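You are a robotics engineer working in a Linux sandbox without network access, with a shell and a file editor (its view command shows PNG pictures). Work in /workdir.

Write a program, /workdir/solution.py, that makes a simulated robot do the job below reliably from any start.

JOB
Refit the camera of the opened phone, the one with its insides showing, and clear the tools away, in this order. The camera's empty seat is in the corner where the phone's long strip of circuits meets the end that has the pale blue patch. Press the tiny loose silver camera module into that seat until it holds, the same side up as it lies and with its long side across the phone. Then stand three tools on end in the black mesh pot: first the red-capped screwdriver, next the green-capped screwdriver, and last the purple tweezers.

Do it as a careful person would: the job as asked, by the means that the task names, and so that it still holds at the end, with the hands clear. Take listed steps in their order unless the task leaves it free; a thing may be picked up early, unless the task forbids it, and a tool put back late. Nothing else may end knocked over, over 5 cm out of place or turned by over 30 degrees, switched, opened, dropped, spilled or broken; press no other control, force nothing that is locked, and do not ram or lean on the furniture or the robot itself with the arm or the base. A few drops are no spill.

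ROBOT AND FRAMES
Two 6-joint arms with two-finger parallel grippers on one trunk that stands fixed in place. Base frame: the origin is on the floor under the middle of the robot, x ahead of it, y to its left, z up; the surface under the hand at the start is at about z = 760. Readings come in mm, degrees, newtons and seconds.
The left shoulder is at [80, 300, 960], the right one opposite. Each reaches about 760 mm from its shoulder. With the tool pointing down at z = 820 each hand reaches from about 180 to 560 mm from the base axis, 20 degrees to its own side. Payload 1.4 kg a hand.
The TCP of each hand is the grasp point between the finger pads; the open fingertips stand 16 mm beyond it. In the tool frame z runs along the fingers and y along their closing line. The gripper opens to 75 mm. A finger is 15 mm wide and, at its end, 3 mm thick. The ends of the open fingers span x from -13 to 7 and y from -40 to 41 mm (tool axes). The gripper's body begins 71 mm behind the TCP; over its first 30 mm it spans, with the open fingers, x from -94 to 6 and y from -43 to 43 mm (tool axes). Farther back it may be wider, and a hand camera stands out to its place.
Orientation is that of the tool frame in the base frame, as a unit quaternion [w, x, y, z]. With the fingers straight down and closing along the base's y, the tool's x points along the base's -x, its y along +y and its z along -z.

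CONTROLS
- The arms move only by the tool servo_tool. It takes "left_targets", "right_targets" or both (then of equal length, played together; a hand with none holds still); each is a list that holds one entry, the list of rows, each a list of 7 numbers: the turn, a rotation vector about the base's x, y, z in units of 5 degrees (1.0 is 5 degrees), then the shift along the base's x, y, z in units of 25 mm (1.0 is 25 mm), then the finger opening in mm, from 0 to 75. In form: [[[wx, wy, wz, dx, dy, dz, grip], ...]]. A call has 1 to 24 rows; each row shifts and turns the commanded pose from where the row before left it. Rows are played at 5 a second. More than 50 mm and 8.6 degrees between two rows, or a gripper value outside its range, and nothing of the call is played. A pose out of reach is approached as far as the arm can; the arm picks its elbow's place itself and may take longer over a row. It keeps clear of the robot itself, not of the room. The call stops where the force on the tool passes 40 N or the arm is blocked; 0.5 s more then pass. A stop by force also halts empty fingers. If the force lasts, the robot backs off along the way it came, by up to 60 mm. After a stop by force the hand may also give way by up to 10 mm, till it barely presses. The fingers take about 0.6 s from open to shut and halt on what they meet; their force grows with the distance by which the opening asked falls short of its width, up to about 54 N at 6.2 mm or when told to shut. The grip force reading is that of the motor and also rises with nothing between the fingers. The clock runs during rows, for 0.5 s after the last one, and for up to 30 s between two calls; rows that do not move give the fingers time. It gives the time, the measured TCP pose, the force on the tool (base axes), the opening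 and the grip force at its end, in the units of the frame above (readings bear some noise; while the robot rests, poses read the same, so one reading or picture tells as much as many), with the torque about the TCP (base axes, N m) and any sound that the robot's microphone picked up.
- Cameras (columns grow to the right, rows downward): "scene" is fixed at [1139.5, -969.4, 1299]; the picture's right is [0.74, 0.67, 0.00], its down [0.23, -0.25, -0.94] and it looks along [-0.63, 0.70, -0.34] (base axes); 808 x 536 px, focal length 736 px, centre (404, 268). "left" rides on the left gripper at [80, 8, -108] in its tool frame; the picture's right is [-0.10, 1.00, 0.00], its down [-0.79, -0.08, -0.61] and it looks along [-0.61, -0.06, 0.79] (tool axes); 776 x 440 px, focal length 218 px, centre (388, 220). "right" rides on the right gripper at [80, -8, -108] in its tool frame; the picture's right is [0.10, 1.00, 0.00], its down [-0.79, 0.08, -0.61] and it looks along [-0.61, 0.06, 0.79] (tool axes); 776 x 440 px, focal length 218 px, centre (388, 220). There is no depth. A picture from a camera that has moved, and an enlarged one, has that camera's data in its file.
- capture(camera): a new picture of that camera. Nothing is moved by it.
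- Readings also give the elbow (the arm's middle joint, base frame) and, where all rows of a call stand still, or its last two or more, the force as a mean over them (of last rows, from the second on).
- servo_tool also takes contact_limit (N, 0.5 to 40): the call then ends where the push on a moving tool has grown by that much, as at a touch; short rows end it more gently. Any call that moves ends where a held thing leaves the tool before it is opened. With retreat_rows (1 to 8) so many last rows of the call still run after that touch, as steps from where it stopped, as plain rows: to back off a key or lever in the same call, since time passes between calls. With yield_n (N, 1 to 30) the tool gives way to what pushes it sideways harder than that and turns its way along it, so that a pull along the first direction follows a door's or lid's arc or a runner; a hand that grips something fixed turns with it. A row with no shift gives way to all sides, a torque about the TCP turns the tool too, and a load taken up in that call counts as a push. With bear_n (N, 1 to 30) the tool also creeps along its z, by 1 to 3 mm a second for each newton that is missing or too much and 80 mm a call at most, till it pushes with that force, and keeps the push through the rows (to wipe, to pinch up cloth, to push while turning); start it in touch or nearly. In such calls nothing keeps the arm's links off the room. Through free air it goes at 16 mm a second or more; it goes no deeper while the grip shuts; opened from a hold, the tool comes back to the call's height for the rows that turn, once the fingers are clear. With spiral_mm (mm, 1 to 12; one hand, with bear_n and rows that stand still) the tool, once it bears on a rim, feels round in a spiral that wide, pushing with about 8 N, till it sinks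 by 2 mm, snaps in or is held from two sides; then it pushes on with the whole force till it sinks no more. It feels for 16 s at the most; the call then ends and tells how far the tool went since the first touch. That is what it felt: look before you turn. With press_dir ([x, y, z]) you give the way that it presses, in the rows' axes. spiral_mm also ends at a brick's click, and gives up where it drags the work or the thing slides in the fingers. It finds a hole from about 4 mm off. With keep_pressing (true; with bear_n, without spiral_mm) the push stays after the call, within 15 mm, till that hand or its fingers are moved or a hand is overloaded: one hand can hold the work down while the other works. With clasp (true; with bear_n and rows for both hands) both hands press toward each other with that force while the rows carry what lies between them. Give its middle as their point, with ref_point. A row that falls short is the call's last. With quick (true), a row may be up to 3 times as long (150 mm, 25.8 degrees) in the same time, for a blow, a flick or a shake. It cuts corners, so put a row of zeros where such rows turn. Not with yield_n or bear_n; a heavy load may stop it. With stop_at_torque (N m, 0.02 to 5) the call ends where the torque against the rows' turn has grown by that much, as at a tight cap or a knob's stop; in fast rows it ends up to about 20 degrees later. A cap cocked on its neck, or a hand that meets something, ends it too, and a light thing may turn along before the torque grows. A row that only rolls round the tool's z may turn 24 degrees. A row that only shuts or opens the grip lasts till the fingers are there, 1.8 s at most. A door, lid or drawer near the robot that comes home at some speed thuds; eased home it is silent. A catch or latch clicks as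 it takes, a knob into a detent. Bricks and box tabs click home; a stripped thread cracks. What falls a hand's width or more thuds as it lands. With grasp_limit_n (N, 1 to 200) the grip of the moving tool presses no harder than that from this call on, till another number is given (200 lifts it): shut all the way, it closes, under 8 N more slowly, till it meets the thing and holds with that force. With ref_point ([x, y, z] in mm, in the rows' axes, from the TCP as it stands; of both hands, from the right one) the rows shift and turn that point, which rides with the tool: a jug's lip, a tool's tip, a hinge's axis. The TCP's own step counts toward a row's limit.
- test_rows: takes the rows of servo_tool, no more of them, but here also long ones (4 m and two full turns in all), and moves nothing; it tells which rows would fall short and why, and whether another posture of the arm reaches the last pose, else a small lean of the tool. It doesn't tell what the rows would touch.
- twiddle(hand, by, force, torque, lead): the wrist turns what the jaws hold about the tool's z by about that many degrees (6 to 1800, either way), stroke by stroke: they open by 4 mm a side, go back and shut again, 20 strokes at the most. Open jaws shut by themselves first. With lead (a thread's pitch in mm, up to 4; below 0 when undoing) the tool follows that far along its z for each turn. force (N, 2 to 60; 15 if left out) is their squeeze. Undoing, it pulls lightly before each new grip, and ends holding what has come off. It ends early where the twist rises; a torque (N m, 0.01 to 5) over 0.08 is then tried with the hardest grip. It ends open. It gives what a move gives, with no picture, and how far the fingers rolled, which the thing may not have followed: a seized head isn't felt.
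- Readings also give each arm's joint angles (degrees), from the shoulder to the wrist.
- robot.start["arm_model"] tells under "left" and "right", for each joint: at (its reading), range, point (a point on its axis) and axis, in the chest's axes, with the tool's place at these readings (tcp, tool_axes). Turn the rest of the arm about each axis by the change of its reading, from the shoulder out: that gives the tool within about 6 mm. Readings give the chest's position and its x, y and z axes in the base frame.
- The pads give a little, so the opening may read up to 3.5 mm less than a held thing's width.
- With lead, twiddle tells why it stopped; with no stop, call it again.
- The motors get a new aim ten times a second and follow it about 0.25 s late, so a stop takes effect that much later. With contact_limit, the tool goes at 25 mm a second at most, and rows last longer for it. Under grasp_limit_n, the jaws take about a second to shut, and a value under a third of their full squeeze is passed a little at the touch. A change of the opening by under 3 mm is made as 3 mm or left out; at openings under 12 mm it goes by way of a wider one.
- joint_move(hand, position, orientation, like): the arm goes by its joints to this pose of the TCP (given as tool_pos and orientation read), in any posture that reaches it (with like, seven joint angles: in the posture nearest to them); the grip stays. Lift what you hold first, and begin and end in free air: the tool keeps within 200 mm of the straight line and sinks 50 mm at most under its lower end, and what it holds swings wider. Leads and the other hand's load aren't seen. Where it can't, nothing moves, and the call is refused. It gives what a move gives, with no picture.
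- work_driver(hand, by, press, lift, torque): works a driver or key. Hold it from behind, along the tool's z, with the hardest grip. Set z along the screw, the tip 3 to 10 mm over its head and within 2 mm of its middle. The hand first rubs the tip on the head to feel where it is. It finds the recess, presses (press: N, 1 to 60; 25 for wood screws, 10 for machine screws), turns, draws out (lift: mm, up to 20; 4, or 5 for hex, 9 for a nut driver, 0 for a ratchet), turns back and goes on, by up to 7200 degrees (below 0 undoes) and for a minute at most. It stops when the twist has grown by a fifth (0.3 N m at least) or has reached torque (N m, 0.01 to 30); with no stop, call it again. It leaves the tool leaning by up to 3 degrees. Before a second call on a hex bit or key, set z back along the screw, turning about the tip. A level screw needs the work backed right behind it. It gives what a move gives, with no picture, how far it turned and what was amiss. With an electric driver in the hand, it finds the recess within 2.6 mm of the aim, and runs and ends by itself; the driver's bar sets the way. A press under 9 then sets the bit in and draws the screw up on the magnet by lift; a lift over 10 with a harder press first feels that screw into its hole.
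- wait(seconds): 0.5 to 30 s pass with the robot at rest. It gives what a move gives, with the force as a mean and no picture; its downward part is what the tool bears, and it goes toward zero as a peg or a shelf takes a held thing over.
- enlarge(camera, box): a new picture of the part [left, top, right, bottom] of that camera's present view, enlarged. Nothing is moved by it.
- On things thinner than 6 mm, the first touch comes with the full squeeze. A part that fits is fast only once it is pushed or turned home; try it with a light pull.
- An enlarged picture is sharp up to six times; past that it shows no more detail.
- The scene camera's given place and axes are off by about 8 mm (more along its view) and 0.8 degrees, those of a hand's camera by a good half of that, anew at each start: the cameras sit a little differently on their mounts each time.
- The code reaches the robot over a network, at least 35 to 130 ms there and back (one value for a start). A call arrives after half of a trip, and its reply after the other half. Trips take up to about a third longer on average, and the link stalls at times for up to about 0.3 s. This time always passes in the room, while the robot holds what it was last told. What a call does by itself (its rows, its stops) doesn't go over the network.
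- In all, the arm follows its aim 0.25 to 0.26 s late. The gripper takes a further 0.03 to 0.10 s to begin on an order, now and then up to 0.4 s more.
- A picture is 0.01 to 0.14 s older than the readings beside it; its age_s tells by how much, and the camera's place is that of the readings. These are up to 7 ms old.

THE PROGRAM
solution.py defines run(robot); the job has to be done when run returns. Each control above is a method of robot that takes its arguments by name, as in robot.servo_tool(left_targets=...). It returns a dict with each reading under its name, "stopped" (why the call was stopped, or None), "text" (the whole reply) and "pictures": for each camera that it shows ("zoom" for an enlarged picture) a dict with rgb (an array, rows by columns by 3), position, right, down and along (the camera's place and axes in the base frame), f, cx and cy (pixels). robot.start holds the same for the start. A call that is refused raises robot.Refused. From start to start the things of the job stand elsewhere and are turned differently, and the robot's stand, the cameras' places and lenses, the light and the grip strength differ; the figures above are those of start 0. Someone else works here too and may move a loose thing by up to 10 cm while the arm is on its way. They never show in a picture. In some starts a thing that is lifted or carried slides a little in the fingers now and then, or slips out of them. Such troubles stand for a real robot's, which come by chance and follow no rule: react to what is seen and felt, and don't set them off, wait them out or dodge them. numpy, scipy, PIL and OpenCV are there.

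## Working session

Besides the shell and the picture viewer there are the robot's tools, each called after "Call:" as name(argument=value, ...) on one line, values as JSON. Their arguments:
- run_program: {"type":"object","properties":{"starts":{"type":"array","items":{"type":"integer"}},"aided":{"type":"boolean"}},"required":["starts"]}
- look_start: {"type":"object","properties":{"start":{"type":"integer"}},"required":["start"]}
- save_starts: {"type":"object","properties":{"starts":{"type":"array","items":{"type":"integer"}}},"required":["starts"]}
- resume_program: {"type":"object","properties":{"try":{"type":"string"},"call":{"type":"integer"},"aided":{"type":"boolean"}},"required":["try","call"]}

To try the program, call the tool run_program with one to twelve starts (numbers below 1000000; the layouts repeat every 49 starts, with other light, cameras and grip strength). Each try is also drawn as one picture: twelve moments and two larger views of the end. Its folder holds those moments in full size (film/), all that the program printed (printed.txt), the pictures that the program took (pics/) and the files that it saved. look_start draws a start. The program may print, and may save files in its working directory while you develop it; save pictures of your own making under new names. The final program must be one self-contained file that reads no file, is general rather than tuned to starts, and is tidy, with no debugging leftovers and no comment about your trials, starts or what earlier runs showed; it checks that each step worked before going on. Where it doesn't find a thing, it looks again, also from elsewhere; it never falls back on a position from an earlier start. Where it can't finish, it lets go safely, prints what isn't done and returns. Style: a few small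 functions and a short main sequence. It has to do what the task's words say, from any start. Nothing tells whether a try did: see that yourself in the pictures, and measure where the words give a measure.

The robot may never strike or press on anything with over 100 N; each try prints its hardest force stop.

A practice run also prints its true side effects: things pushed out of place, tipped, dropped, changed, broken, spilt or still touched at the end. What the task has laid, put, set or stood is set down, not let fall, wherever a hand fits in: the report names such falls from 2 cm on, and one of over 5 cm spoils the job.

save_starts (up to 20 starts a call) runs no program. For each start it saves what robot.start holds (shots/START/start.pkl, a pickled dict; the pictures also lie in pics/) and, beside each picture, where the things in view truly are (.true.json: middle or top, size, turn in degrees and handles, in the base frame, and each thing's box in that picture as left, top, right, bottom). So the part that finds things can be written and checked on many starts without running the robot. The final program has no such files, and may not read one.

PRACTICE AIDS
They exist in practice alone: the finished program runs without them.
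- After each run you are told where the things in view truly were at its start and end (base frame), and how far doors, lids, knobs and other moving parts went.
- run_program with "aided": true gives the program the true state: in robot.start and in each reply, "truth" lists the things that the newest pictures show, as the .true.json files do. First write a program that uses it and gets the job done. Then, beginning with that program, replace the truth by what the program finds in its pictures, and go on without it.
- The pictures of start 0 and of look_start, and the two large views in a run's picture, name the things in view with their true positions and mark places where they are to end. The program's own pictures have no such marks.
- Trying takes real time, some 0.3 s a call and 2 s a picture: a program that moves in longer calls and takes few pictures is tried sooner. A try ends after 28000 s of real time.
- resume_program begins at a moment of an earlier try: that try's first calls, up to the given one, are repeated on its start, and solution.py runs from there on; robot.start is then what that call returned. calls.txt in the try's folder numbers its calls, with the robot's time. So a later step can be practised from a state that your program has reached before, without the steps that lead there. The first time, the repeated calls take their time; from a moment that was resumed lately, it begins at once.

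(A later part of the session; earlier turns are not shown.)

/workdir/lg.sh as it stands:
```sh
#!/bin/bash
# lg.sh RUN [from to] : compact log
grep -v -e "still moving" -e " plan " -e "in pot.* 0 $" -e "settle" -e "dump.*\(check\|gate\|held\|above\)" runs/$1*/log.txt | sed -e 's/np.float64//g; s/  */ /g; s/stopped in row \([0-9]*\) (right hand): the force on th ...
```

```bash
cd /workdir && ./lg.sh 025_start230 200 600 | grep -v -e " step " -e dump -e "foot seen"
```

```text
204 bear 3 tip [ 406.51 -315.75 759.47] w 22.1 [-2.7, -1.1, 4.5] []
204 touch [-1.78 1.06 -0.54]
206 shut [ 0.06 -0.89 0.02] 8.2
206 pot bared 0
206 carry 788.0 [ 481.49 -230.29 775.46] yaw -112.8 via [ 433.94 -265.28] [ 459.75 -251.65]
219 bear 3 tip [ 480.76 -229.88 759.41] w 8.2 [-5.0, -2.3, 4.1] []
219 touch [-0.43 0.36 -0.05]
244 find pot [ 581.24 -257.84 766. ] yaw 2.3 0.89
244 find red [ 490.24 -204.34 767. ] yaw -113.7 0.83
244 grip [-30. -0. 9.] yaw -0.0 (-30, 0, 9.5, 22) goal [ 587.91 -251.26 841.56] yaw -135.4 True
251 pot bared 0
254 confirm red [0.13 0.43 0. ] yaw 1.7 0.71
261 bear 3 tip [ 500.88 -177.18 759.36] w 22.1 [-3.1, -0.9, 4.3] []
261 touch [-0.65 -0.39 -0.65]
264 shut [ 1.53 -0.03 -0.22] 6.7
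264 pot bared 0
276 above [ 0. 0. 94.89]
278 pot bared 0
282 lowered 25 [ 1.64 0.3 26.78] 6.7 []
282 lowered 25 [ 1.64 0.3 26.78] 6.7 []
284 lowered 0 [-0.18 0.42 0.41] 6.7 []
284 lowered 0 [-0.18 0.42 0.41] 6.7 []
285 pot bared 0
312 find pot [ 581.27 -257.71 766. ] yaw -3.0 0.89
312 in pot red 1406 [ 605.88 -226.05 862.54]
332 find pot [ 581.86 -257.25 766. ] yaw 0.5 0.89
332 in pot red 1256 [ 603.91 -227.44 863.88]
332 find green [ 437.45 -357. 767. ] yaw -174.5 0.72
332 grip [-30. -0. 9.] yaw -0.0 (-30, 0, 9.5, 22) goal [ 589.5 -262.66 841.56] yaw 144.7 True
338 pot bared 0
342 confirm green [-1.3 -1.15 0. ] yaw 1.3 0.68
347 bear 3 tip [ 466.61 -352.51 759.79] w 20.6 [-4.3, 0.0, 3.7] []
347 touch [-1.59 -0.24 -0.21]
350 shut [ 0.51 -0.79 0.37] 6.7
350 pot bared 0
361 above [ 0. 0. 133.89]
364 pot bared 0
369 lowered 25 [-0.07 -1.83 22.65] 6.7 []
369 lowered 25 [-0.07 -1.83 22.65] 6.7 []
371 lowered 0 [ 0.07 -0.09 1.23] 6.7 []
371 lowered 0 [ 0.07 -0.09 1.23] 6.7 []
372 pot bared 151
400 find pot [ 589.39 -252.03 766. ] yaw -4.8 0.88
400 in pot red 1555 [ 607.7 -222.27 865.59]
400 in pot green 651 [ 618.35 -269.69 865.91]
422 find pot [ 589.39 -252.16 766. ] yaw 42.1 0.88
422 in pot red 907 [ 609.01 -222.94 865.13]
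422 in pot green 728 [ 618.74 -270.31 865.55]
422 find purple tweezers [ 550.57 -359.87 765. ] yaw 39.9 0.71
422 grip [17.45 0. 12.47] yaw 180.0 (22, 36, 15, 27) goal [ 490. -210. 765.] yaw 79.9 False
431 pot bared 0
436 confirm purple tweezers [2.38 1.68 0. ] yaw -0.7 0.69
443 bear 3 tip [ 572.51 -339.79 763.93] w 26.6 [-5.6, 1.1, 5.1] []
443 touch [ 0.53 0.09 -0.6 ]
445 shut [ 2.01 -0.46 0.43] 7.5
445 pot bared 0
445 carry 805.0 [ 493.05 -192.82 776.87] yaw -100.1 via [ 515.43 -316.52] [ 509.26 -274.84]
463 bear 3 tip [ 494.5 -182.97 762.7 ] w 7.5 [-4.3, -2.3, 5.6] []
463 touch [ 0.05 0.65 -1.15]
491 find pot [ 589.47 -251.87 766. ] yaw 1.1 0.87
491 in pot red 1210 [ 611.58 -221.52 863.21]
491 in pot green 820 [ 620.09 -268.92 864.68]
491 find purple tweezers [ 487.3 -213.53 765. ] yaw 82.8 0.81
491 grip [-30. -0. 11.] yaw -0.0 (-30, 0, 15, 27) goal [ 591.82 -251.66 841.56] yaw -174.8 True
499 pot bared 0
505 confirm purple tweezers [ 0.52 -1.54 0. ] yaw 0.4 0.82
511 bear 3 tip [ 484.59 -242.03 759.77] w 27.4 [-5.5, -0.4, 4.9] []
511 touch [-0.44 1. -0.24]
513 shut [ 3.11 0.36 -0.42] 13.4
513 pot bared 0
525 above [ 0. 0. 133.34]
526 pot bared 0
532 lowered 25 [-0.1 -1.28 30.7 ] 13.3 []
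533 lowered 25 [-1.06 0.78 23.4 ] 13.3 []
534 lowered 0 [0.75 0.65 0.67] 13.3 []
534 lowered 0 [0.75 0.65 0.67] 13.3 []
535 pot bared 0
562 find pot [ 588.56 -252.21 766. ] yaw -15.4 0.88
562 in pot red 1661 [ 608.91 -221.09 864.01]
562 in pot green 782 [ 618.44 -270.64 865.75]
562 in pot purple tweezers 4104 [ 597.56 -255.26 861.04]
```

View /workdir/runs/025_start230/film.png

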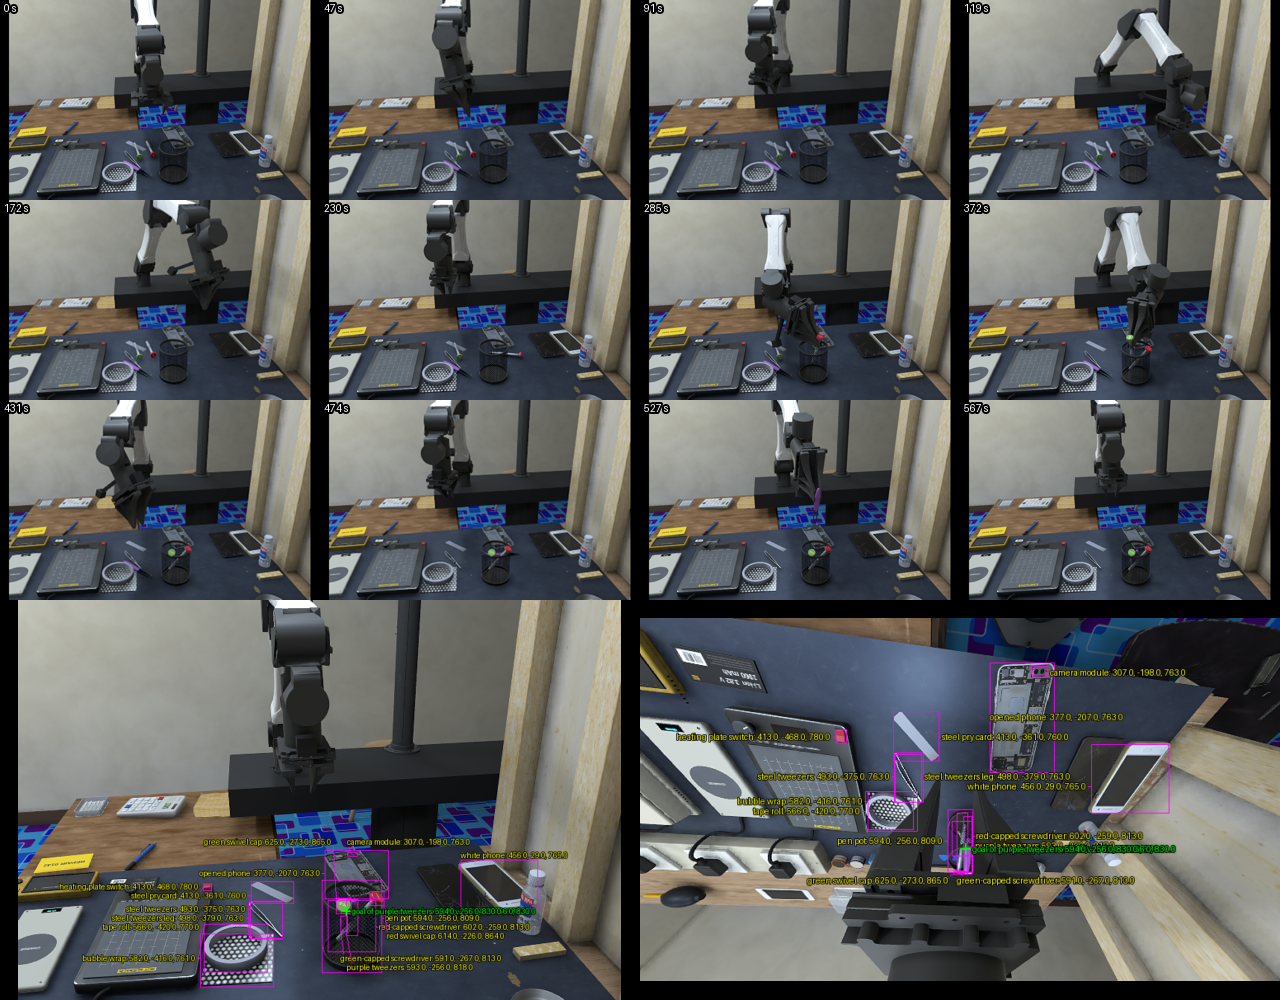

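Call:
run_program(starts=[200,231,232,233,234,235,236,237,238,239,241,243])

```text
start 200: the program ran to its end; ended at 568 s after 390 calls; force stops 0; side effects: steel tweezers tipped; steel tweezers was pushed out of place; picture: runs/026_start200/film.png
truly, at the start (base frame, mm): opened phone middle [360.0, -139.0, 763.0], turned 34.0 degrees; red-capped screwdriver middle [428.0, -267.0, 766.0], turned 87.0 degrees; pen pot middle [566.0, -195.0, 809.0], turned -149.0 degrees; green-capped screwdriver middle [432.0, -310.0, 766.0], turned 87.0 degrees; purple tweezers middle [409.0, -369.0, 764.0], turned -176.0 degrees; steel pry card middle [413.0, -310.0, 760.0], turned -138.0 degrees; purple tweezers leg middle [412.0, -372.0, 764.0], turned to -0.0 degrees (shut 0.0, open 1.0); green swivel cap middle [493.0, -302.0, 770.0], turned to -2.9 degrees (shut 0.0, open 360.0); red swivel cap middle [489.0, -259.0, 770.0], turned to -2.9 degrees (shut 0.0, open 360.0); heating plate switch middle [413.0, -418.0, 780.0], turned to -11.0 degrees (shut -11.0, open 11.0); steel tweezers leg middle [498.0, -329.0, 763.0], turned to -0.0 degrees (shut 0.0, open 1.0); steel tweezers middle [493.0, -325.0, 763.0], turned -154.0 degrees; camera module middle [490.0, -170.0, 761.0], turned -82.0 degrees; tape roll middle [566.0, -370.0, 770.0], turned -160.0 degrees; bubble wrap middle [582.0, -366.0, 761.0], its own corners [[533.0, -314.0, 761.0], [527.0, -410.0, 761.0], [630.0, -418.0, 761.0], [637.0, -322.0, 761.0]], 100% lying open; screen heating plate middle [511.0, -494.0, 771.0], turned -93.0 degrees
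truly, at the end (base frame, mm): opened phone middle [361.0, -139.0, 763.0], turned 35.0 degrees; red-capped screwdriver middle [665.0, -160.0, 820.0], turned 60.0 degrees; pen pot middle [654.0, -177.0, 809.0], turned -150.0 degrees; green-capped screwdriver middle [655.0, -178.0, 813.0], turned 79.0 degrees; purple tweezers middle [679.0, -178.0, 826.0], turned 160.0 degrees; steel pry card middle [413.0, -310.0, 760.0], turned -138.0 degrees; heating plate switch middle [413.0, -418.0, 780.0], turned to -11.0 degrees (shut -11.0, open 11.0); steel tweezers leg middle [478.0, -278.0, 763.0], turned to -0.0 degrees (shut 0.0, open 1.0); steel tweezers middle [483.0, -282.0, 763.0], turned -101.0 degrees; camera module middle [294.0, -162.0, 763.0], turned -145.0 degrees; white phone middle [456.0, 79.0, 765.0], turned -85.0 degrees; yellowed phone case middle [456.0, 79.0, 765.0], turned -85.0 degrees; tape roll middle [566.0, -370.0, 770.0], turned -160.0 degrees; bubble wrap middle [582.0, -366.0, 761.0], its own corners [[534.0, -315.0, 762.0], [527.0, -410.0, 761.0], [631.0, -418.0, 761.0], [637.0, -322.0, 761.0]], 100% lying open; heating plate dial middle [414.0, -541.0, 788.0], turned to 0.0 degrees (shut 0.0, open 240.0); screen heating plate middle [511.0, -494.0, 771.0], turned -93.0 degrees
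truly, parts that move: purple tweezers leg turns from 0 (shut) to 1 (open) degrees: -0 at the start, -0 to 1.1 on the way, -0 at the end; green swivel cap turns from 0 (shut) to 360 (open) degrees: -2.9 at the start, -19.9 to -2.9 on the way, -19.9 at the end; red swivel cap turns from 0 (shut) to 360 (open) degrees: -2.9 at the start, -3.8 to 3.4 on the way, 1.8 at the end; heating plate switch turns from -11 (shut) to 11 (open) degrees: -11 at the start, -11 to -11 on the way, -11 at the end; steel tweezers leg turns from 0 (shut) to 1 (open) degrees: -0 at the start, -0 to -0 on the way, -0 at the end; heating plate dial turns from 0 (shut) to 240 (open) degrees: 0 at the start, 0 to 0 on the way, 0 at the end; white phone side key slides from 0 (shut) to 1 (open) mm: -0 at the start, -0 to -0 on the way, -0 at the end; cracked black phone side key slides from 0 (shut) to 1 (open) mm: -0 at the start, -0 to -0 on the way, -0 at the end
the pot has been moved
stopped in row 24 (right hand): the held thing left the tool
stopped in row 5 (right hand): the held thing left the tool
The job is done.

start 231: the program ran to its end; ended at 542 s after 380 calls; force stops 0; side effects: none; picture: runs/026_start231/film.png
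truly, at the start (base frame, mm): opened phone middle [426.0, -120.0, 763.0], turned -160.0 degrees; red-capped screwdriver middle [478.0, -267.0, 766.0], turned 87.0 degrees; pen pot middle [632.0, -161.0, 809.0], turned -53.0 degrees; green-capped screwdriver middle [482.0, -310.0, 766.0], turned 87.0 degrees; purple tweezers middle [603.0, -313.0, 766.0], turned 39.0 degrees; steel pry card middle [463.0, -310.0, 760.0], turned -138.0 degrees; heating plate switch middle [463.0, -418.0, 780.0], turned to -11.0 degrees (shut -11.0, open 11.0); green swivel cap middle [543.0, -302.0, 770.0], turned to -2.9 degrees (shut 0.0, open 360.0); red swivel cap middle [539.0, -259.0, 770.0], turned to -2.9 degrees (shut 0.0, open 360.0); steel tweezers leg middle [548.0, -329.0, 763.0], turned to -0.0 degrees (shut 0.0, open 1.0); steel tweezers middle [543.0, -325.0, 763.0], turned -154.0 degrees; camera module middle [540.0, -170.0, 761.0], turned -82.0 degrees; purple tweezers leg middle [599.0, -313.0, 766.0], turned to -0.0 degrees (shut 0.0, open 1.0); tape roll middle [616.0, -370.0, 770.0], turned -160.0 degrees; heating plate dial middle [464.0, -541.0, 788.0], turned to 0.0 degrees (shut 0.0, open 240.0); bubble wrap middle [632.0, -366.0, 761.0], its own corners [[583.0, -314.0, 761.0], [577.0, -410.0, 761.0], [681.0, -418.0, 761.0], [687.0, -322.0, 761.0]], 100% lying open
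truly, at the end (base frame, mm): opened phone middle [426.0, -120.0, 763.0], turned -159.0 degrees; red-capped screwdriver middle [639.0, -141.0, 820.0], turned 22.0 degrees; pen pot middle [630.0, -161.0, 809.0], turned -53.0 degrees; green-capped screwdriver middle [635.0, -155.0, 813.0], turned 95.0 degrees; purple tweezers middle [628.0, -160.0, 818.0], turned -172.0 degrees; steel pry card middle [463.0, -310.0, 760.0], turned -138.0 degrees; heating plate switch middle [463.0, -418.0, 780.0], turned to -11.0 degrees (shut -11.0, open 11.0); steel tweezers leg middle [548.0, -328.0, 763.0], turned to -0.0 degrees (shut 0.0, open 1.0); steel tweezers middle [543.0, -325.0, 763.0], turned -152.0 degrees; opened phone side key middle [477.0, -141.0, 764.0], slid to -0.0 (shut 0.0, open 1.0); white phone middle [506.0, 79.0, 765.0], turned -85.0 degrees; yellowed phone case middle [506.0, 79.0, 765.0], turned -85.0 degrees; camera module middle [497.0, -113.0, 763.0], turned 21.0 degrees; tape roll middle [616.0, -370.0, 770.0], turned -160.0 degrees; heating plate dial middle [464.0, -541.0, 788.0], turned to 0.0 degrees (shut 0.0, open 240.0); purple tweezers leg middle [629.0, -162.0, 821.0], turned to -0.0 degrees (shut 0.0, open 1.0)
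truly, parts that move: heating plate switch turns from -11 (shut) to 11 (open) degrees: -11 at the start, -11 to -11 on the way, -11 at the end; green swivel cap turns from 0 (shut) to 360 (open) degrees: -2.9 at the start, -32.2 to -2.9 on the way, -32.2 at the end; red swivel cap turns from 0 (shut) to 360 (open) degrees: -2.9 at the start, -3.1 to 6.4 on the way, 5.8 at the end; steel tweezers leg turns from 0 (shut) to 1 (open) degrees: -0 at the start, -0 to -0 on the way, -0 at the end; purple tweezers leg turns from 0 (shut) to 1 (open) degrees: -0 at the start, -0 to 1.1 on the way, -0 at the end; heating plate dial turns from 0 (shut) to 240 (open) degrees: 0 at the start, 0 to 0 on the way, 0 at the end; white phone side key slides from 0 (shut) to 1 (open) mm: -0 at the start, -0 to -0 on the way, -0 at the end; cracked black phone side key slides from 0 (shut) to 1 (open) mm: -0 at the start, -0 to -0 on the way, -0 at the end
The job is done.

start 232: the program ran to its end; ended at 686 s after 508 calls; force stops 0; side effects: none; picture: runs/026_start232/film.png
truly, at the start (base frame, mm): opened phone middle [422.0, -144.0, 763.0], turned 157.0 degrees; red-capped screwdriver middle [478.0, -267.0, 766.0], turned 87.0 degrees; pen pot middle [611.0, -125.0, 809.0], turned -91.0 degrees; green-capped screwdriver middle [482.0, -310.0, 766.0], turned 87.0 degrees; purple tweezers middle [634.0, -241.0, 764.0], turned 49.0 degrees; steel pry card middle [463.0, -310.0, 760.0], turned -138.0 degrees; heating plate switch middle [463.0, -418.0, 780.0], turned to -11.0 degrees (shut -11.0, open 11.0); green swivel cap middle [543.0, -302.0, 770.0], turned to -2.9 degrees (shut 0.0, open 360.0); red swivel cap middle [539.0, -259.0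, 770.0], turned to -2.9 degrees (shut 0.0, open 360.0); steel tweezers leg middle [548.0, -329.0, 763.0], turned to -0.0 degrees (shut 0.0, open 1.0); steel tweezers middle [543.0, -325.0, 763.0], turned -154.0 degrees; camera module middle [540.0, -170.0, 761.0], turned -82.0 degrees; tape roll middle [616.0, -370.0, 770.0], turned -160.0 degrees; heating plate dial middle [464.0, -541.0, 788.0], turned to 0.0 degrees (shut 0.0, open 240.0); purple tweezers leg middle [630.0, -242.0, 764.0], turned to -0.0 degrees (shut 0.0, open 1.0); white phone middle [506.0, 79.0, 765.0], turned -85.0 degrees
truly, at the end (base frame, mm): opened phone middle [421.0, -144.0, 763.0], turned 157.0 degrees; red-capped screwdriver middle [620.0, -110.0, 819.0], turned 72.0 degrees; pen pot middle [611.0, -125.0, 809.0], turned -90.0 degrees; green-capped screwdriver middle [625.0, -132.0, 818.0], turned -2.0 degrees; purple tweezers middle [614.0, -125.0, 817.0], turned -144.0 degrees; steel pry card middle [462.0, -310.0, 760.0], turned -138.0 degrees; heating plate switch middle [463.0, -418.0, 780.0], turned to -11.0 degrees (shut -11.0, open 11.0); opened phone side key middle [443.0, -194.0, 764.0], slid to -0.0 (shut 0.0, open 1.0); camera module middle [477.0, -188.0, 763.0], turned -24.0 degrees; steel tweezers leg middle [548.0, -329.0, 763.0], turned to -0.0 degrees (shut 0.0, open 1.0); steel tweezers middle [543.0, -325.0, 763.0], turned -154.0 degrees; white phone middle [506.0, 79.0, 765.0], turned -85.0 degrees; yellowed phone case middle [506.0, 79.0, 765.0], turned -85.0 degrees; heating plate dial middle [464.0, -541.0, 788.0], turned to 0.0 degrees (shut 0.0, open 240.0); tape roll middle [616.0, -370.0, 770.0], turned -160.0 degrees; used phone battery middle [400.0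, -555.0, 762.0], turned -94.0 degrees
truly, parts that move: heating plate switch turns from -11 (shut) to 11 (open) degrees: -11 at the start, -11 to -11 on the way, -11 at the end; green swivel cap turns from 0 (shut) to 360 (open) degrees: -2.9 at the start, -6.8 to -2.4 on the way, -2.5 at the end; red swivel cap turns from 0 (shut) to 360 (open) degrees: -2.9 at the start, -3.9 to -0.2 on the way, -0.2 at the end; steel tweezers leg turns from 0 (shut) to 1 (open) degrees: -0 at the start, -0 to -0 on the way, -0 at the end; heating plate dial turns from 0 (shut) to 240 (open) degrees: 0 at the start, 0 to 0 on the way, 0 at the end; purple tweezers leg turns from 0 (shut) to 1 (open) degrees: -0 at the start, -0 to -0 on the way, -0 at the end; white phone side key slides from 0 (shut) to 1 (open) mm: -0 at the start, -0 to -0 on the way, -0 at the end; opened phone side key slides from 0 (shut) to 1 (open) mm: -0 at the start, -0 to -0 on the way, -0 at the end
stopped in row 5 (right hand): the held thing left the tool
stopped in row 6 (right hand): the held thing left the tool
The job is done.

start 233: the program ran to its end; ended at 629 s after 469 calls; force stops 0; side effects: none; picture: runs/026_start233/film.png
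truly, at the start (base frame, mm): opened phone middle [405.0, -156.0, 763.0], turned -100.0 degrees; red-capped screwdriver middle [428.0, -267.0, 766.0], turned 87.0 degrees; pen pot middle [569.0, -185.0, 809.0], turned -132.0 degrees; green-capped screwdriver middle [432.0, -310.0, 766.0], turned 87.0 degrees; purple tweezers middle [553.0, -313.0, 766.0], turned 39.0 degrees; steel pry card middle [413.0, -310.0, 760.0], turned -138.0 degrees; green swivel cap middle [493.0, -302.0, 770.0], turned to -2.9 degrees (shut 0.0, open 360.0); red swivel cap middle [489.0, -259.0, 770.0], turned to -2.9 degrees (shut 0.0, open 360.0); heating plate switch middle [413.0, -418.0, 780.0], turned to -11.0 degrees (shut -11.0, open 11.0); steel tweezers leg middle [498.0, -329.0, 763.0], turned to -0.0 degrees (shut 0.0, open 1.0); steel tweezers middle [493.0, -325.0, 763.0], turned -154.0 degrees; purple tweezers leg middle [549.0, -313.0, 766.0], turned to -0.0 degrees (shut 0.0, open 1.0); camera module middle [490.0, -170.0, 761.0], turned -82.0 degrees; tape roll middle [566.0, -370.0, 770.0], turned -160.0 degrees; bubble wrap middle [582.0, -366.0, 761.0], its own corners [[533.0, -314.0, 761.0], [527.0, -410.0, 761.0], [631.0, -418.0, 761.0], [637.0, -322.0, 761.0]], 100% lying open; screen heating plate middle [511.0, -494.0, 771.0], turned -93.0 degrees
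truly, at the end (base frame, mm): opened phone middle [405.0, -156.0, 763.0], turned -100.0 degrees; red-capped screwdriver middle [584.0, -171.0, 820.0], turned 124.0 degrees; pen pot middle [570.0, -185.0, 809.0], turned -131.0 degrees; green-capped screwdriver middle [575.0, -181.0, 813.0], turned 90.0 degrees; purple tweezers middle [567.0, -181.0, 818.0], turned -157.0 degrees; steel pry card middle [413.0, -310.0, 760.0], turned -138.0 degrees; heating plate switch middle [413.0, -418.0, 780.0], turned to -11.0 degrees (shut -11.0, open 11.0); steel tweezers leg middle [498.0, -329.0, 763.0], turned to -0.0 degrees (shut 0.0, open 1.0); steel tweezers middle [493.0, -325.0, 763.0], turned -154.0 degrees; green swivel cap middle [598.0, -208.0, 864.0], turned to -17.9 degrees (shut 0.0, open 360.0); purple tweezers leg middle [569.0, -183.0, 821.0], turned to -0.0 degrees (shut 0.0, open 1.0); red swivel cap middle [596.0, -155.0, 879.0], turned to -8.6 degrees (shut 0.0, open 360.0); tape roll middle [566.0, -370.0, 770.0], turned -160.0 degrees; white phone middle [456.0, 79.0, 765.0], turned -85.0 degrees; yellowed phone case middle [456.0, 79.0, 765.0], turned -85.0 degrees; bubble wrap middle [582.0, -366.0, 761.0], its own corners [[533.0, -314.0, 761.0], [527.0, -410.0, 761.0], [631.0, -418.0, 761.0], [637.0, -322.0, 761.0]], 100% lying open
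truly, parts that move: green swivel cap turns from 0 (shut) to 360 (open) degrees: -2.9 at the start, -22.3 to -2.9 on the way, -17.9 at the end; red swivel cap turns from 0 (shut) to 360 (open) degrees: -2.9 at the start, -9.5 to -2.9 on the way, -8.6 at the end; heating plate switch turns from -11 (shut) to 11 (open) degrees: -11 at the start, -11 to -11 on the way, -11 at the end; steel tweezers leg turns from 0 (shut) to 1 (open) degrees: -0 at the start, -0 to -0 on the way, -0 at the end; purple tweezers leg turns from 0 (shut) to 1 (open) degrees: -0 at the start, -0 to 1.1 on the way, -0 at the end; heating plate dial turns from 0 (shut) to 240 (open) degrees: 0 at the start, 0 to 0 on the way, 0 at the end; cracked black phone side key slides from 0 (shut) to 1 (open) mm: -0 at the start, -0 to -0 on the way, -0 at the end; white phone side key slides from 0 (shut) to 1 (open) mm: -0 at the start, -0 to -0 on the way, -0 at the end
The job is done.

start 234: the program ran to its end; ended at 747 s after 540 calls; force stops 0; side effects: none; picture: runs/026_start234/film.png
truly, at the start (base frame, mm): opened phone middle [374.0, -182.0, 763.0], turned -9.0 degrees; red-capped screwdriver middle [428.0, -267.0, 766.0], turned 87.0 degrees; pen pot middle [597.0, -131.0, 809.0], turned 14.0 degrees; green-capped screwdriver middle [432.0, -310.0, 766.0], turned 87.0 degrees; purple tweezers middle [553.0, -313.0, 766.0], turned 39.0 degrees; steel pry card middle [413.0, -310.0, 760.0], turned -138.0 degrees; green swivel cap middle [493.0, -302.0, 770.0], turned to -2.9 degrees (shut 0.0, open 360.0); red swivel cap middle [489.0, -259.0, 770.0], turned to -2.9 degrees (shut 0.0, open 360.0); heating plate switch middle [413.0, -418.0, 780.0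], turned to -11.0 degrees (shut -11.0, open 11.0); steel tweezers leg middle [498.0, -329.0, 763.0], turned to -0.0 degrees (shut 0.0, open 1.0); steel tweezers middle [493.0, -325.0, 763.0], turned -154.0 degrees; purple tweezers leg middle [549.0, -313.0, 766.0], turned to -0.0 degrees (shut 0.0, open 1.0); camera module middle [490.0, -170.0, 761.0], turned -82.0 degrees; tape roll middle [566.0, -370.0, 770.0], turned -160.0 degrees; bubble wrap middle [582.0, -366.0, 761.0], its own corners [[533.0, -314.0, 761.0], [527.0, -410.0, 761.0], [631.0, -418.0, 761.0], [637.0, -322.0, 761.0]], 100% lying open; screen heating plate middle [511.0, -494.0, 771.0], turned -93.0 degrees
truly, at the end (base frame, mm): opened phone middle [368.0, -185.0, 763.0], turned -9.0 degrees; red-capped screwdriver middle [608.0, -116.0, 820.0], turned 154.0 degrees; pen pot middle [596.0, -131.0, 809.0], turned 15.0 degrees; green-capped screwdriver middle [608.0, -133.0, 817.0], turned -19.0 degrees; purple tweezers middle [597.0, -129.0, 816.0], turned -167.0 degrees; steel pry card middle [413.0, -310.0, 760.0], turned -138.0 degrees; heating plate switch middle [413.0, -418.0, 780.0], turned to -11.0 degrees (shut -11.0, open 11.0); steel tweezers leg middle [498.0, -329.0, 763.0], turned to -0.0 degrees (shut 0.0, open 1.0); steel tweezers middle [493.0, -325.0, 763.0], turned -154.0 degrees; camera module middle [303.0, -155.0, 763.0], turned -7.0 degrees; white phone middle [456.0, 79.0, 765.0], turned -85.0 degrees; yellowed phone case middle [456.0, 79.0, 765.0], turned -85.0 degrees; tape roll middle [566.0, -370.0, 770.0], turned -160.0 degrees; bubble wrap middle [582.0, -366.0, 761.0], its own corners [[533.0, -314.0, 761.0], [527.0, -410.0, 761.0], [631.0, -418.0, 761.0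], [637.0, -322.0, 761.0]], 100% lying open; lid middle [580.0, 73.0, 852.0], turned 14.0 degrees; heating plate dial middle [414.0, -541.0, 788.0], turned to 0.0 degrees (shut 0.0, open 240.0)
truly, parts that move: green swivel cap turns from 0 (shut) to 360 (open) degrees: -2.9 at the start, -8.3 to -2.9 on the way, -7.5 at the end; red swivel cap turns from 0 (shut) to 360 (open) degrees: -2.9 at the start, -12.4 to -1.7 on the way, -11.5 at the end; heating plate switch turns from -11 (shut) to 11 (open) degrees: -11 at the start, -11 to -11 on the way, -11 at the end; steel tweezers leg turns from 0 (shut) to 1 (open) degrees: -0 at the start, -0 to -0 on the way, -0 at the end; purple tweezers leg turns from 0 (shut) to 1 (open) degrees: -0 at the start, -0 to 1.1 on the way, -0 at the end; heating plate dial turns from 0 (shut) to 240 (open) degrees: 0 at the start, 0 to 0 on the way, 0 at the end; cracked black phone side key slides from 0 (shut) to 1 (open) mm: -0 at the start, -0 to -0 on the way, -0 at the end; white phone side key slides from 0 (shut) to 1 (open) mm: -0 at the start, -0 to -0 on the way, -0 at the end
stopped in row 6 (right hand): the held thing left the tool
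stopped in row 6 (right hand): the held thing left the tool
stopped in row 9 (right hand): the held thing left the tool
the green-capped screwdriver is not to be seen
The job is done.

start 235: the program ran to its end; ended at 665 s after 469 calls; force stops 0; side effects: none; picture: runs/026_start235/film.png
truly, at the start (base frame, mm): opened phone middle [372.0, -134.0, 763.0], turned -179.0 degrees; red-capped screwdriver middle [428.0, -267.0, 766.0], turned 87.0 degrees; pen pot middle [561.0, -194.0, 809.0], turned 91.0 degrees; green-capped screwdriver middle [432.0, -310.0, 766.0], turned 87.0 degrees; purple tweezers middle [553.0, -313.0, 766.0], turned 39.0 degrees; steel pry card middle [413.0, -310.0, 760.0], turned -138.0 degrees; green swivel cap middle [493.0, -302.0, 770.0], turned to -2.9 degrees (shut 0.0, open 360.0); red swivel cap middle [489.0, -259.0, 770.0], turned to -2.9 degrees (shut 0.0, open 360.0); heating plate switch middle [413.0, -418.0, 780.0], turned to -11.0 degrees (shut -11.0, open 11.0); steel tweezers leg middle [498.0, -329.0, 763.0], turned to -0.0 degrees (shut 0.0, open 1.0); steel tweezers middle [493.0, -325.0, 763.0], turned -154.0 degrees; purple tweezers leg middle [549.0, -313.0, 766.0], turned to -0.0 degrees (shut 0.0, open 1.0); camera module middle [490.0, -170.0, 761.0], turned -82.0 degrees; tape roll middle [566.0, -370.0, 770.0], turned -160.0 degrees; bubble wrap middle [582.0, -366.0, 761.0], its own corners [[533.0, -314.0, 761.0], [527.0, -410.0, 761.0], [631.0, -418.0, 761.0], [637.0, -322.0, 761.0]], 100% lying open; screen heating plate middle [511.0, -494.0, 771.0], turned -93.0 degrees
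truly, at the end (base frame, mm): opened phone middle [372.0, -134.0, 763.0], turned -179.0 degrees; red-capped screwdriver middle [571.0, -176.0, 820.0], turned 6.0 degrees; pen pot middle [561.0, -194.0, 809.0], turned 91.0 degrees; green-capped screwdriver middle [566.0, -189.0, 813.0], turned 114.0 degrees; purple tweezers middle [559.0, -191.0, 818.0], turned -167.0 degrees; steel pry card middle [411.0, -309.0, 760.0], turned -137.0 degrees; heating plate switch middle [413.0, -418.0, 780.0], turned to -11.0 degrees (shut -11.0, open 11.0); steel tweezers leg middle [498.0, -329.0, 763.0], turned to -0.0 degrees (shut 0.0, open 1.0); steel tweezers middle [493.0, -325.0, 763.0], turned -154.0 degrees; green swivel cap middle [592.0, -213.0, 864.0], turned to -27.8 degrees (shut 0.0, open 360.0); purple tweezers leg middle [560.0, -193.0, 821.0], turned to -0.0 degrees (shut 0.0, open 1.0); camera module middle [441.0, -151.0, 763.0], turned -179.0 degrees; tape roll middle [566.0, -370.0, 770.0], turned -160.0 degrees; white phone middle [456.0, 79.0, 765.0], turned -85.0 degrees; yellowed phone case middle [456.0, 79.0, 765.0], turned -85.0 degrees; bubble wrap middle [582.0, -366.0, 761.0], its own corners [[533.0, -314.0, 761.0], [527.0, -410.0, 761.0], [631.0, -418.0, 761.0], [637.0, -322.0, 761.0]], 100% lying open
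truly, parts that move: green swivel cap turns from 0 (shut) to 360 (open) degrees: -2.9 at the start, -27.9 to -2.9 on the way, -27.8 at the end; red swivel cap turns from 0 (shut) to 360 (open) degrees: -2.9 at the start, -4.3 to 3.3 on the way, 3 at the end; heating plate switch turns from -11 (shut) to 11 (open) degrees: -11 at the start, -11 to -11 on the way, -11 at the end; steel tweezers leg turns from 0 (shut) to 1 (open) degrees: -0 at the start, -0 to -0 on the way, -0 at the end; purple tweezers leg turns from 0 (shut) to 1 (open) degrees: -0 at the start, -0 to 1.1 on the way, -0 at the end; heating plate dial turns from 0 (shut) to 240 (open) degrees: 0 at the start, 0 to 0 on the way, 0 at the end; cracked black phone side key slides from 0 (shut) to 1 (open) mm: -0 at the start, -0 to -0 on the way, -0 at the end; opened phone side key slides from 0 (shut) to 1 (open) mm: -0 at the start, -0 to -0 on the way, -0 at the end
The job is done.

start 236: the program ran to its end; ended at 491 s after 343 calls; force stops 0; side effects: none; picture: runs/026_start236/film.png
truly, at the start (base frame, mm): opened phone middle [374.0, -168.0, 763.0], turned 29.0 degrees; red-capped screwdriver middle [428.0, -267.0, 766.0], turned 87.0 degrees; pen pot middle [594.0, -199.0, 809.0], turned -22.0 degrees; green-capped screwdriver middle [432.0, -310.0, 766.0], turned 87.0 degrees; purple tweezers middle [401.0, -369.0, 764.0], turned -173.0 degrees; steel pry card middle [413.0, -310.0, 760.0], turned -138.0 degrees; purple tweezers leg middle [404.0, -372.0, 764.0], turned to -0.0 degrees (shut 0.0, open 1.0); green swivel cap middle [493.0, -302.0, 770.0], turned to -2.9 degrees (shut 0.0, open 360.0); red swivel cap middle [489.0, -259.0, 770.0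], turned to -2.9 degrees (shut 0.0, open 360.0); heating plate switch middle [413.0, -418.0, 780.0], turned to -11.0 degrees (shut -11.0, open 11.0); steel tweezers leg middle [498.0, -329.0, 763.0], turned to -0.0 degrees (shut 0.0, open 1.0); steel tweezers middle [493.0, -325.0, 763.0], turned -154.0 degrees; camera module middle [490.0, -170.0, 761.0], turned -82.0 degrees; tape roll middle [566.0, -370.0, 770.0], turned -160.0 degrees; bubble wrap middle [582.0, -366.0, 761.0], its own corners [[533.0, -314.0, 761.0], [527.0, -410.0, 761.0], [630.0, -418.0, 761.0], [637.0, -322.0, 761.0]], 100% lying open; screen heating plate middle [511.0, -494.0, 771.0], turned -93.0 degrees
truly, at the end (base frame, mm): opened phone middle [374.0, -168.0, 763.0], turned 29.0 degrees; red-capped screwdriver middle [608.0, -122.0, 813.0], turned 0.0 degrees; pen pot middle [597.0, -121.0, 809.0], turned -21.0 degrees; green-capped screwdriver middle [596.0, -131.0, 813.0], turned 59.0 degrees; purple tweezers middle [596.0, -119.0, 818.0], turned -171.0 degrees; steel pry card middle [413.0, -311.0, 760.0], turned -138.0 degrees; heating plate switch middle [413.0, -418.0, 780.0], turned to -11.0 degrees (shut -11.0, open 11.0); steel tweezers leg middle [501.0, -333.0, 763.0], turned to -0.0 degrees (shut 0.0, open 1.0); steel tweezers middle [496.0, -329.0, 763.0], turned -152.0 degrees; camera module middle [305.0, -185.0, 763.0], turned 30.0 degrees; tape roll middle [566.0, -370.0, 770.0], turned -160.0 degrees; white phone middle [456.0, 79.0, 765.0], turned -85.0 degrees; yellowed phone case middle [456.0, 79.0, 765.0], turned -85.0 degrees; bubble wrap middle [582.0, -366.0, 761.0], its own corners [[534.0, -315.0, 761.0], [527.0, -410.0, 761.0], [630.0, -418.0, 761.0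], [637.0, -322.0, 761.0]], 100% lying open; screen heating plate middle [511.0, -494.0, 771.0], turned -93.0 degrees; heating plate dial middle [414.0, -541.0, 788.0], turned to 0.0 degrees (shut 0.0, open 240.0)
truly, parts that move: purple tweezers leg turns from 0 (shut) to 1 (open) degrees: -0 at the start, -0 to -0 on the way, -0 at the end; green swivel cap turns from 0 (shut) to 360 (open) degrees: -2.9 at the start, -19.5 to 3.5 on the way, -18.2 at the end; red swivel cap turns from 0 (shut) to 360 (open) degrees: -2.9 at the start, -5.4 to 30.9 on the way, 28.3 at the end; heating plate switch turns from -11 (shut) to 11 (open) degrees: -11 at the start, -11 to -11 on the way, -11 at the end; steel tweezers leg turns from 0 (shut) to 1 (open) degrees: -0 at the start, -0 to -0 on the way, -0 at the end; heating plate dial turns from 0 (shut) to 240 (open) degrees: 0 at the start, 0 to 0 on the way, 0 at the end; white phone side key slides from 0 (shut) to 1 (open) mm: -0 at the start, -0 to -0 on the way, -0 at the end; opened phone side key slides from 0 (shut) to 1 (open) mm: -0 at the start, -0 to -0 on the way, -0 at the end
stopped in row 6 (right hand): the held thing left the tool
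The job is done.

start 237: the program ran to its end; ended at 634 s after 454 calls; force stops 0; side effects: none; picture: runs/026_start237/film.png
truly, at the start (base frame, mm): opened phone middle [411.0, -142.0, 763.0], turned -74.0 degrees; red-capped screwdriver middle [478.0, -267.0, 766.0], turned 87.0 degrees; pen pot middle [636.0, -204.0, 809.0], turned 107.0 degrees; green-capped screwdriver middle [482.0, -310.0, 766.0], turned 87.0 degrees; purple tweezers middle [603.0, -313.0, 766.0], turned 39.0 degrees; steel pry card middle [463.0, -310.0, 760.0], turned -138.0 degrees; heating plate switch middle [463.0, -418.0, 780.0], turned to -11.0 degrees (shut -11.0, open 11.0); green swivel cap middle [543.0, -302.0, 770.0], turned to -2.9 degrees (shut 0.0, open 360.0); red swivel cap middle [539.0, -259.0, 770.0], turned to -2.9 degrees (shut 0.0, open 360.0); steel tweezers leg middle [548.0, -329.0, 763.0], turned to -0.0 degrees (shut 0.0, open 1.0); steel tweezers middle [543.0, -325.0, 763.0], turned -154.0 degrees; camera module middle [540.0, -170.0, 761.0], turned -82.0 degrees; purple tweezers leg middle [599.0, -313.0, 766.0], turned to -0.0 degrees (shut 0.0, open 1.0); tape roll middle [616.0, -370.0, 770.0], turned -160.0 degrees; heating plate dial middle [464.0, -541.0, 788.0], turned to 0.0 degrees (shut 0.0, open 240.0); bubble wrap middle [632.0, -366.0, 761.0], its own corners [[583.0, -314.0, 761.0], [577.0, -410.0, 761.0], [681.0, -418.0, 761.0], [687.0, -322.0, 761.0]], 100% lying open
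truly, at the end (base frame, mm): opened phone middle [410.0, -142.0, 763.0], turned -74.0 degrees; red-capped screwdriver middle [645.0, -192.0, 818.0], turned 117.0 degrees; pen pot middle [634.0, -204.0, 809.0], turned 106.0 degrees; green-capped screwdriver middle [636.0, -203.0, 813.0], turned 27.0 degrees; purple tweezers middle [630.0, -205.0, 819.0], turned -169.0 degrees; steel pry card middle [463.0, -310.0, 760.0], turned -138.0 degrees; heating plate switch middle [463.0, -418.0, 780.0], turned to -11.0 degrees (shut -11.0, open 11.0); steel tweezers leg middle [548.0, -329.0, 763.0], turned to -0.0 degrees (shut 0.0, open 1.0); steel tweezers middle [543.0, -325.0, 763.0], turned -153.0 degrees; white phone middle [506.0, 79.0, 765.0], turned -85.0 degrees; yellowed phone case middle [506.0, 79.0, 765.0], turned -85.0 degrees; purple tweezers leg middle [631.0, -208.0, 822.0], turned to -0.0 degrees (shut 0.0, open 1.0); camera module middle [410.0, -71.0, 763.0], turned 107.0 degrees; green swivel cap middle [662.0, -226.0, 864.0], turned to -12.3 degrees (shut 0.0, open 360.0); tape roll middle [616.0, -370.0, 770.0], turned -160.0 degrees; heating plate dial middle [464.0, -541.0, 788.0], turned to 0.0 degrees (shut 0.0, open 240.0)
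truly, parts that move: heating plate switch turns from -11 (shut) to 11 (open) degrees: -11 at the start, -11 to -11 on the way, -11 at the end; green swivel cap turns from 0 (shut) to 360 (open) degrees: -2.9 at the start, -13.7 to -1.2 on the way, -12.3 at the end; red swivel cap turns from 0 (shut) to 360 (open) degrees: -2.9 at the start, -18.2 to -2 on the way, -18.2 at the end; steel tweezers leg turns from 0 (shut) to 1 (open) degrees: -0 at the start, -0 to -0 on the way, -0 at the end; purple tweezers leg turns from 0 (shut) to 1 (open) degrees: -0 at the start, -0 to 1.1 on the way, -0 at the end; heating plate dial turns from 0 (shut) to 240 (open) degrees: 0 at the start, 0 to 0 on the way, 0 at the end; white phone side key slides from 0 (shut) to 1 (open) mm: -0 at the start, -0 to -0 on the way, -0 at the end; cracked black phone side key slides from 0 (shut) to 1 (open) mm: -0 at the start, -0 to -0 on the way, -0 at the end
the purple tweezers is not where it should be
The job is done.

start 238: the program ran to its end; ended at 786 s after 516 calls; force stops 0; side effects: rear camera tipped; picture: runs/026_start238/film.png
truly, at the start (base frame, mm): opened phone middle [399.0, -140.0, 763.0], turned -92.0 degrees; red-capped screwdriver middle [428.0, -267.0, 766.0], turned 87.0 degrees; pen pot middle [599.0, -186.0, 809.0], turned 32.0 degrees; green-capped screwdriver middle [432.0, -310.0, 766.0], turned 87.0 degrees; purple tweezers middle [553.0, -313.0, 766.0], turned 39.0 degrees; steel pry card middle [413.0, -310.0, 760.0], turned -138.0 degrees; green swivel cap middle [493.0, -302.0, 770.0], turned to -2.9 degrees (shut 0.0, open 360.0); red swivel cap middle [489.0, -259.0, 770.0], turned to -2.9 degrees (shut 0.0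, open 360.0); heating plate switch middle [413.0, -418.0, 780.0], turned to -11.0 degrees (shut -11.0, open 11.0); steel tweezers leg middle [498.0, -329.0, 763.0], turned to -0.0 degrees (shut 0.0, open 1.0); steel tweezers middle [493.0, -325.0, 763.0], turned -154.0 degrees; purple tweezers leg middle [549.0, -313.0, 766.0], turned to -0.0 degrees (shut 0.0, open 1.0); camera module middle [490.0, -170.0, 761.0], turned -82.0 degrees; tape roll middle [566.0, -370.0, 770.0], turned -160.0 degrees; bubble wrap middle [582.0, -366.0, 761.0], its own corners [[533.0, -314.0, 761.0], [527.0, -410.0, 761.0], [631.0, -418.0, 761.0], [637.0, -322.0, 761.0]], 100% lying open; screen heating plate middle [511.0, -494.0, 771.0], turned -93.0 degrees
truly, at the end (base frame, mm): opened phone middle [399.0, -140.0, 763.0], turned -92.0 degrees; red-capped screwdriver middle [428.0, -267.0, 766.0], turned 87.0 degrees; pen pot middle [599.0, -186.0, 809.0], turned 32.0 degrees; green-capped screwdriver middle [432.0, -310.0, 766.0], turned 87.0 degrees; purple tweezers middle [553.0, -313.0, 766.0], turned 39.0 degrees; steel pry card middle [413.0, -310.0, 760.0], turned -138.0 degrees; heating plate switch middle [413.0, -418.0, 780.0], turned to -11.0 degrees (shut -11.0, open 11.0); green swivel cap middle [493.0, -302.0, 770.0], turned to -2.9 degrees (shut 0.0, open 360.0); red swivel cap middle [489.0, -259.0, 770.0], turned to -2.9 degrees (shut 0.0, open 360.0); steel tweezers leg middle [498.0, -329.0, 763.0], turned to -0.0 degrees (shut 0.0, open 1.0); steel tweezers middle [493.0, -325.0, 763.0], turned -154.0 degrees; purple tweezers leg middle [549.0, -313.0, 766.0], turned to -0.0 degrees (shut 0.0, open 1.0); white phone middle [456.0, 79.0, 765.0], turned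 -85.0 degrees; yellowed phone case middle [456.0, 79.0, 765.0], turned -85.0 degrees; tape roll middle [566.0, -370.0, 770.0], turned -160.0 degrees; bubble wrap middle [582.0, -366.0, 761.0], its own corners [[533.0, -314.0, 761.0], [527.0, -410.0, 761.0], [631.0, -418.0, 761.0], [637.0, -322.0, 761.0]], 100% lying open
truly, parts that move: green swivel cap turns from 0 (shut) to 360 (open) degrees: -2.9 at the start, -2.9 to -2.9 on the way, -2.9 at the end; red swivel cap turns from 0 (shut) to 360 (open) degrees: -2.9 at the start, -2.9 to -2.9 on the way, -2.9 at the end; heating plate switch turns from -11 (shut) to 11 (open) degrees: -11 at the start, -11 to -11 on the way, -11 at the end; steel tweezers leg turns from 0 (shut) to 1 (open) degrees: -0 at the start, -0 to -0 on the way, -0 at the end; purple tweezers leg turns from 0 (shut) to 1 (open) degrees: -0 at the start, -0 to -0 on the way, -0 at the end; heating plate dial turns from 0 (shut) to 240 (open) degrees: 0 at the start, 0 to 0 on the way, 0 at the end; cracked black phone side key slides from 0 (shut) to 1 (open) mm: -0 at the start, -0 to -0 on the way, -0 at the end; white phone side key slides from 0 (shut) to 1 (open) mm: -0 at the start, -0 to -0 on the way, -0 at the end
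stopped in row 11 (right hand): the held thing left the tool
the camera module is not to be seen
the camera module is not to be seen
the camera module is not to be seen
the camera module is not to be seen
the camera module is not to be seen
the camera module is not to be seen
the camera module is not to be seen
the camera module is not to be seen
the camera module is not to be seen
the camera module is not to be seen
the camera module is not to be seen
the camera module is not to be seen
the camera module is not to be seen
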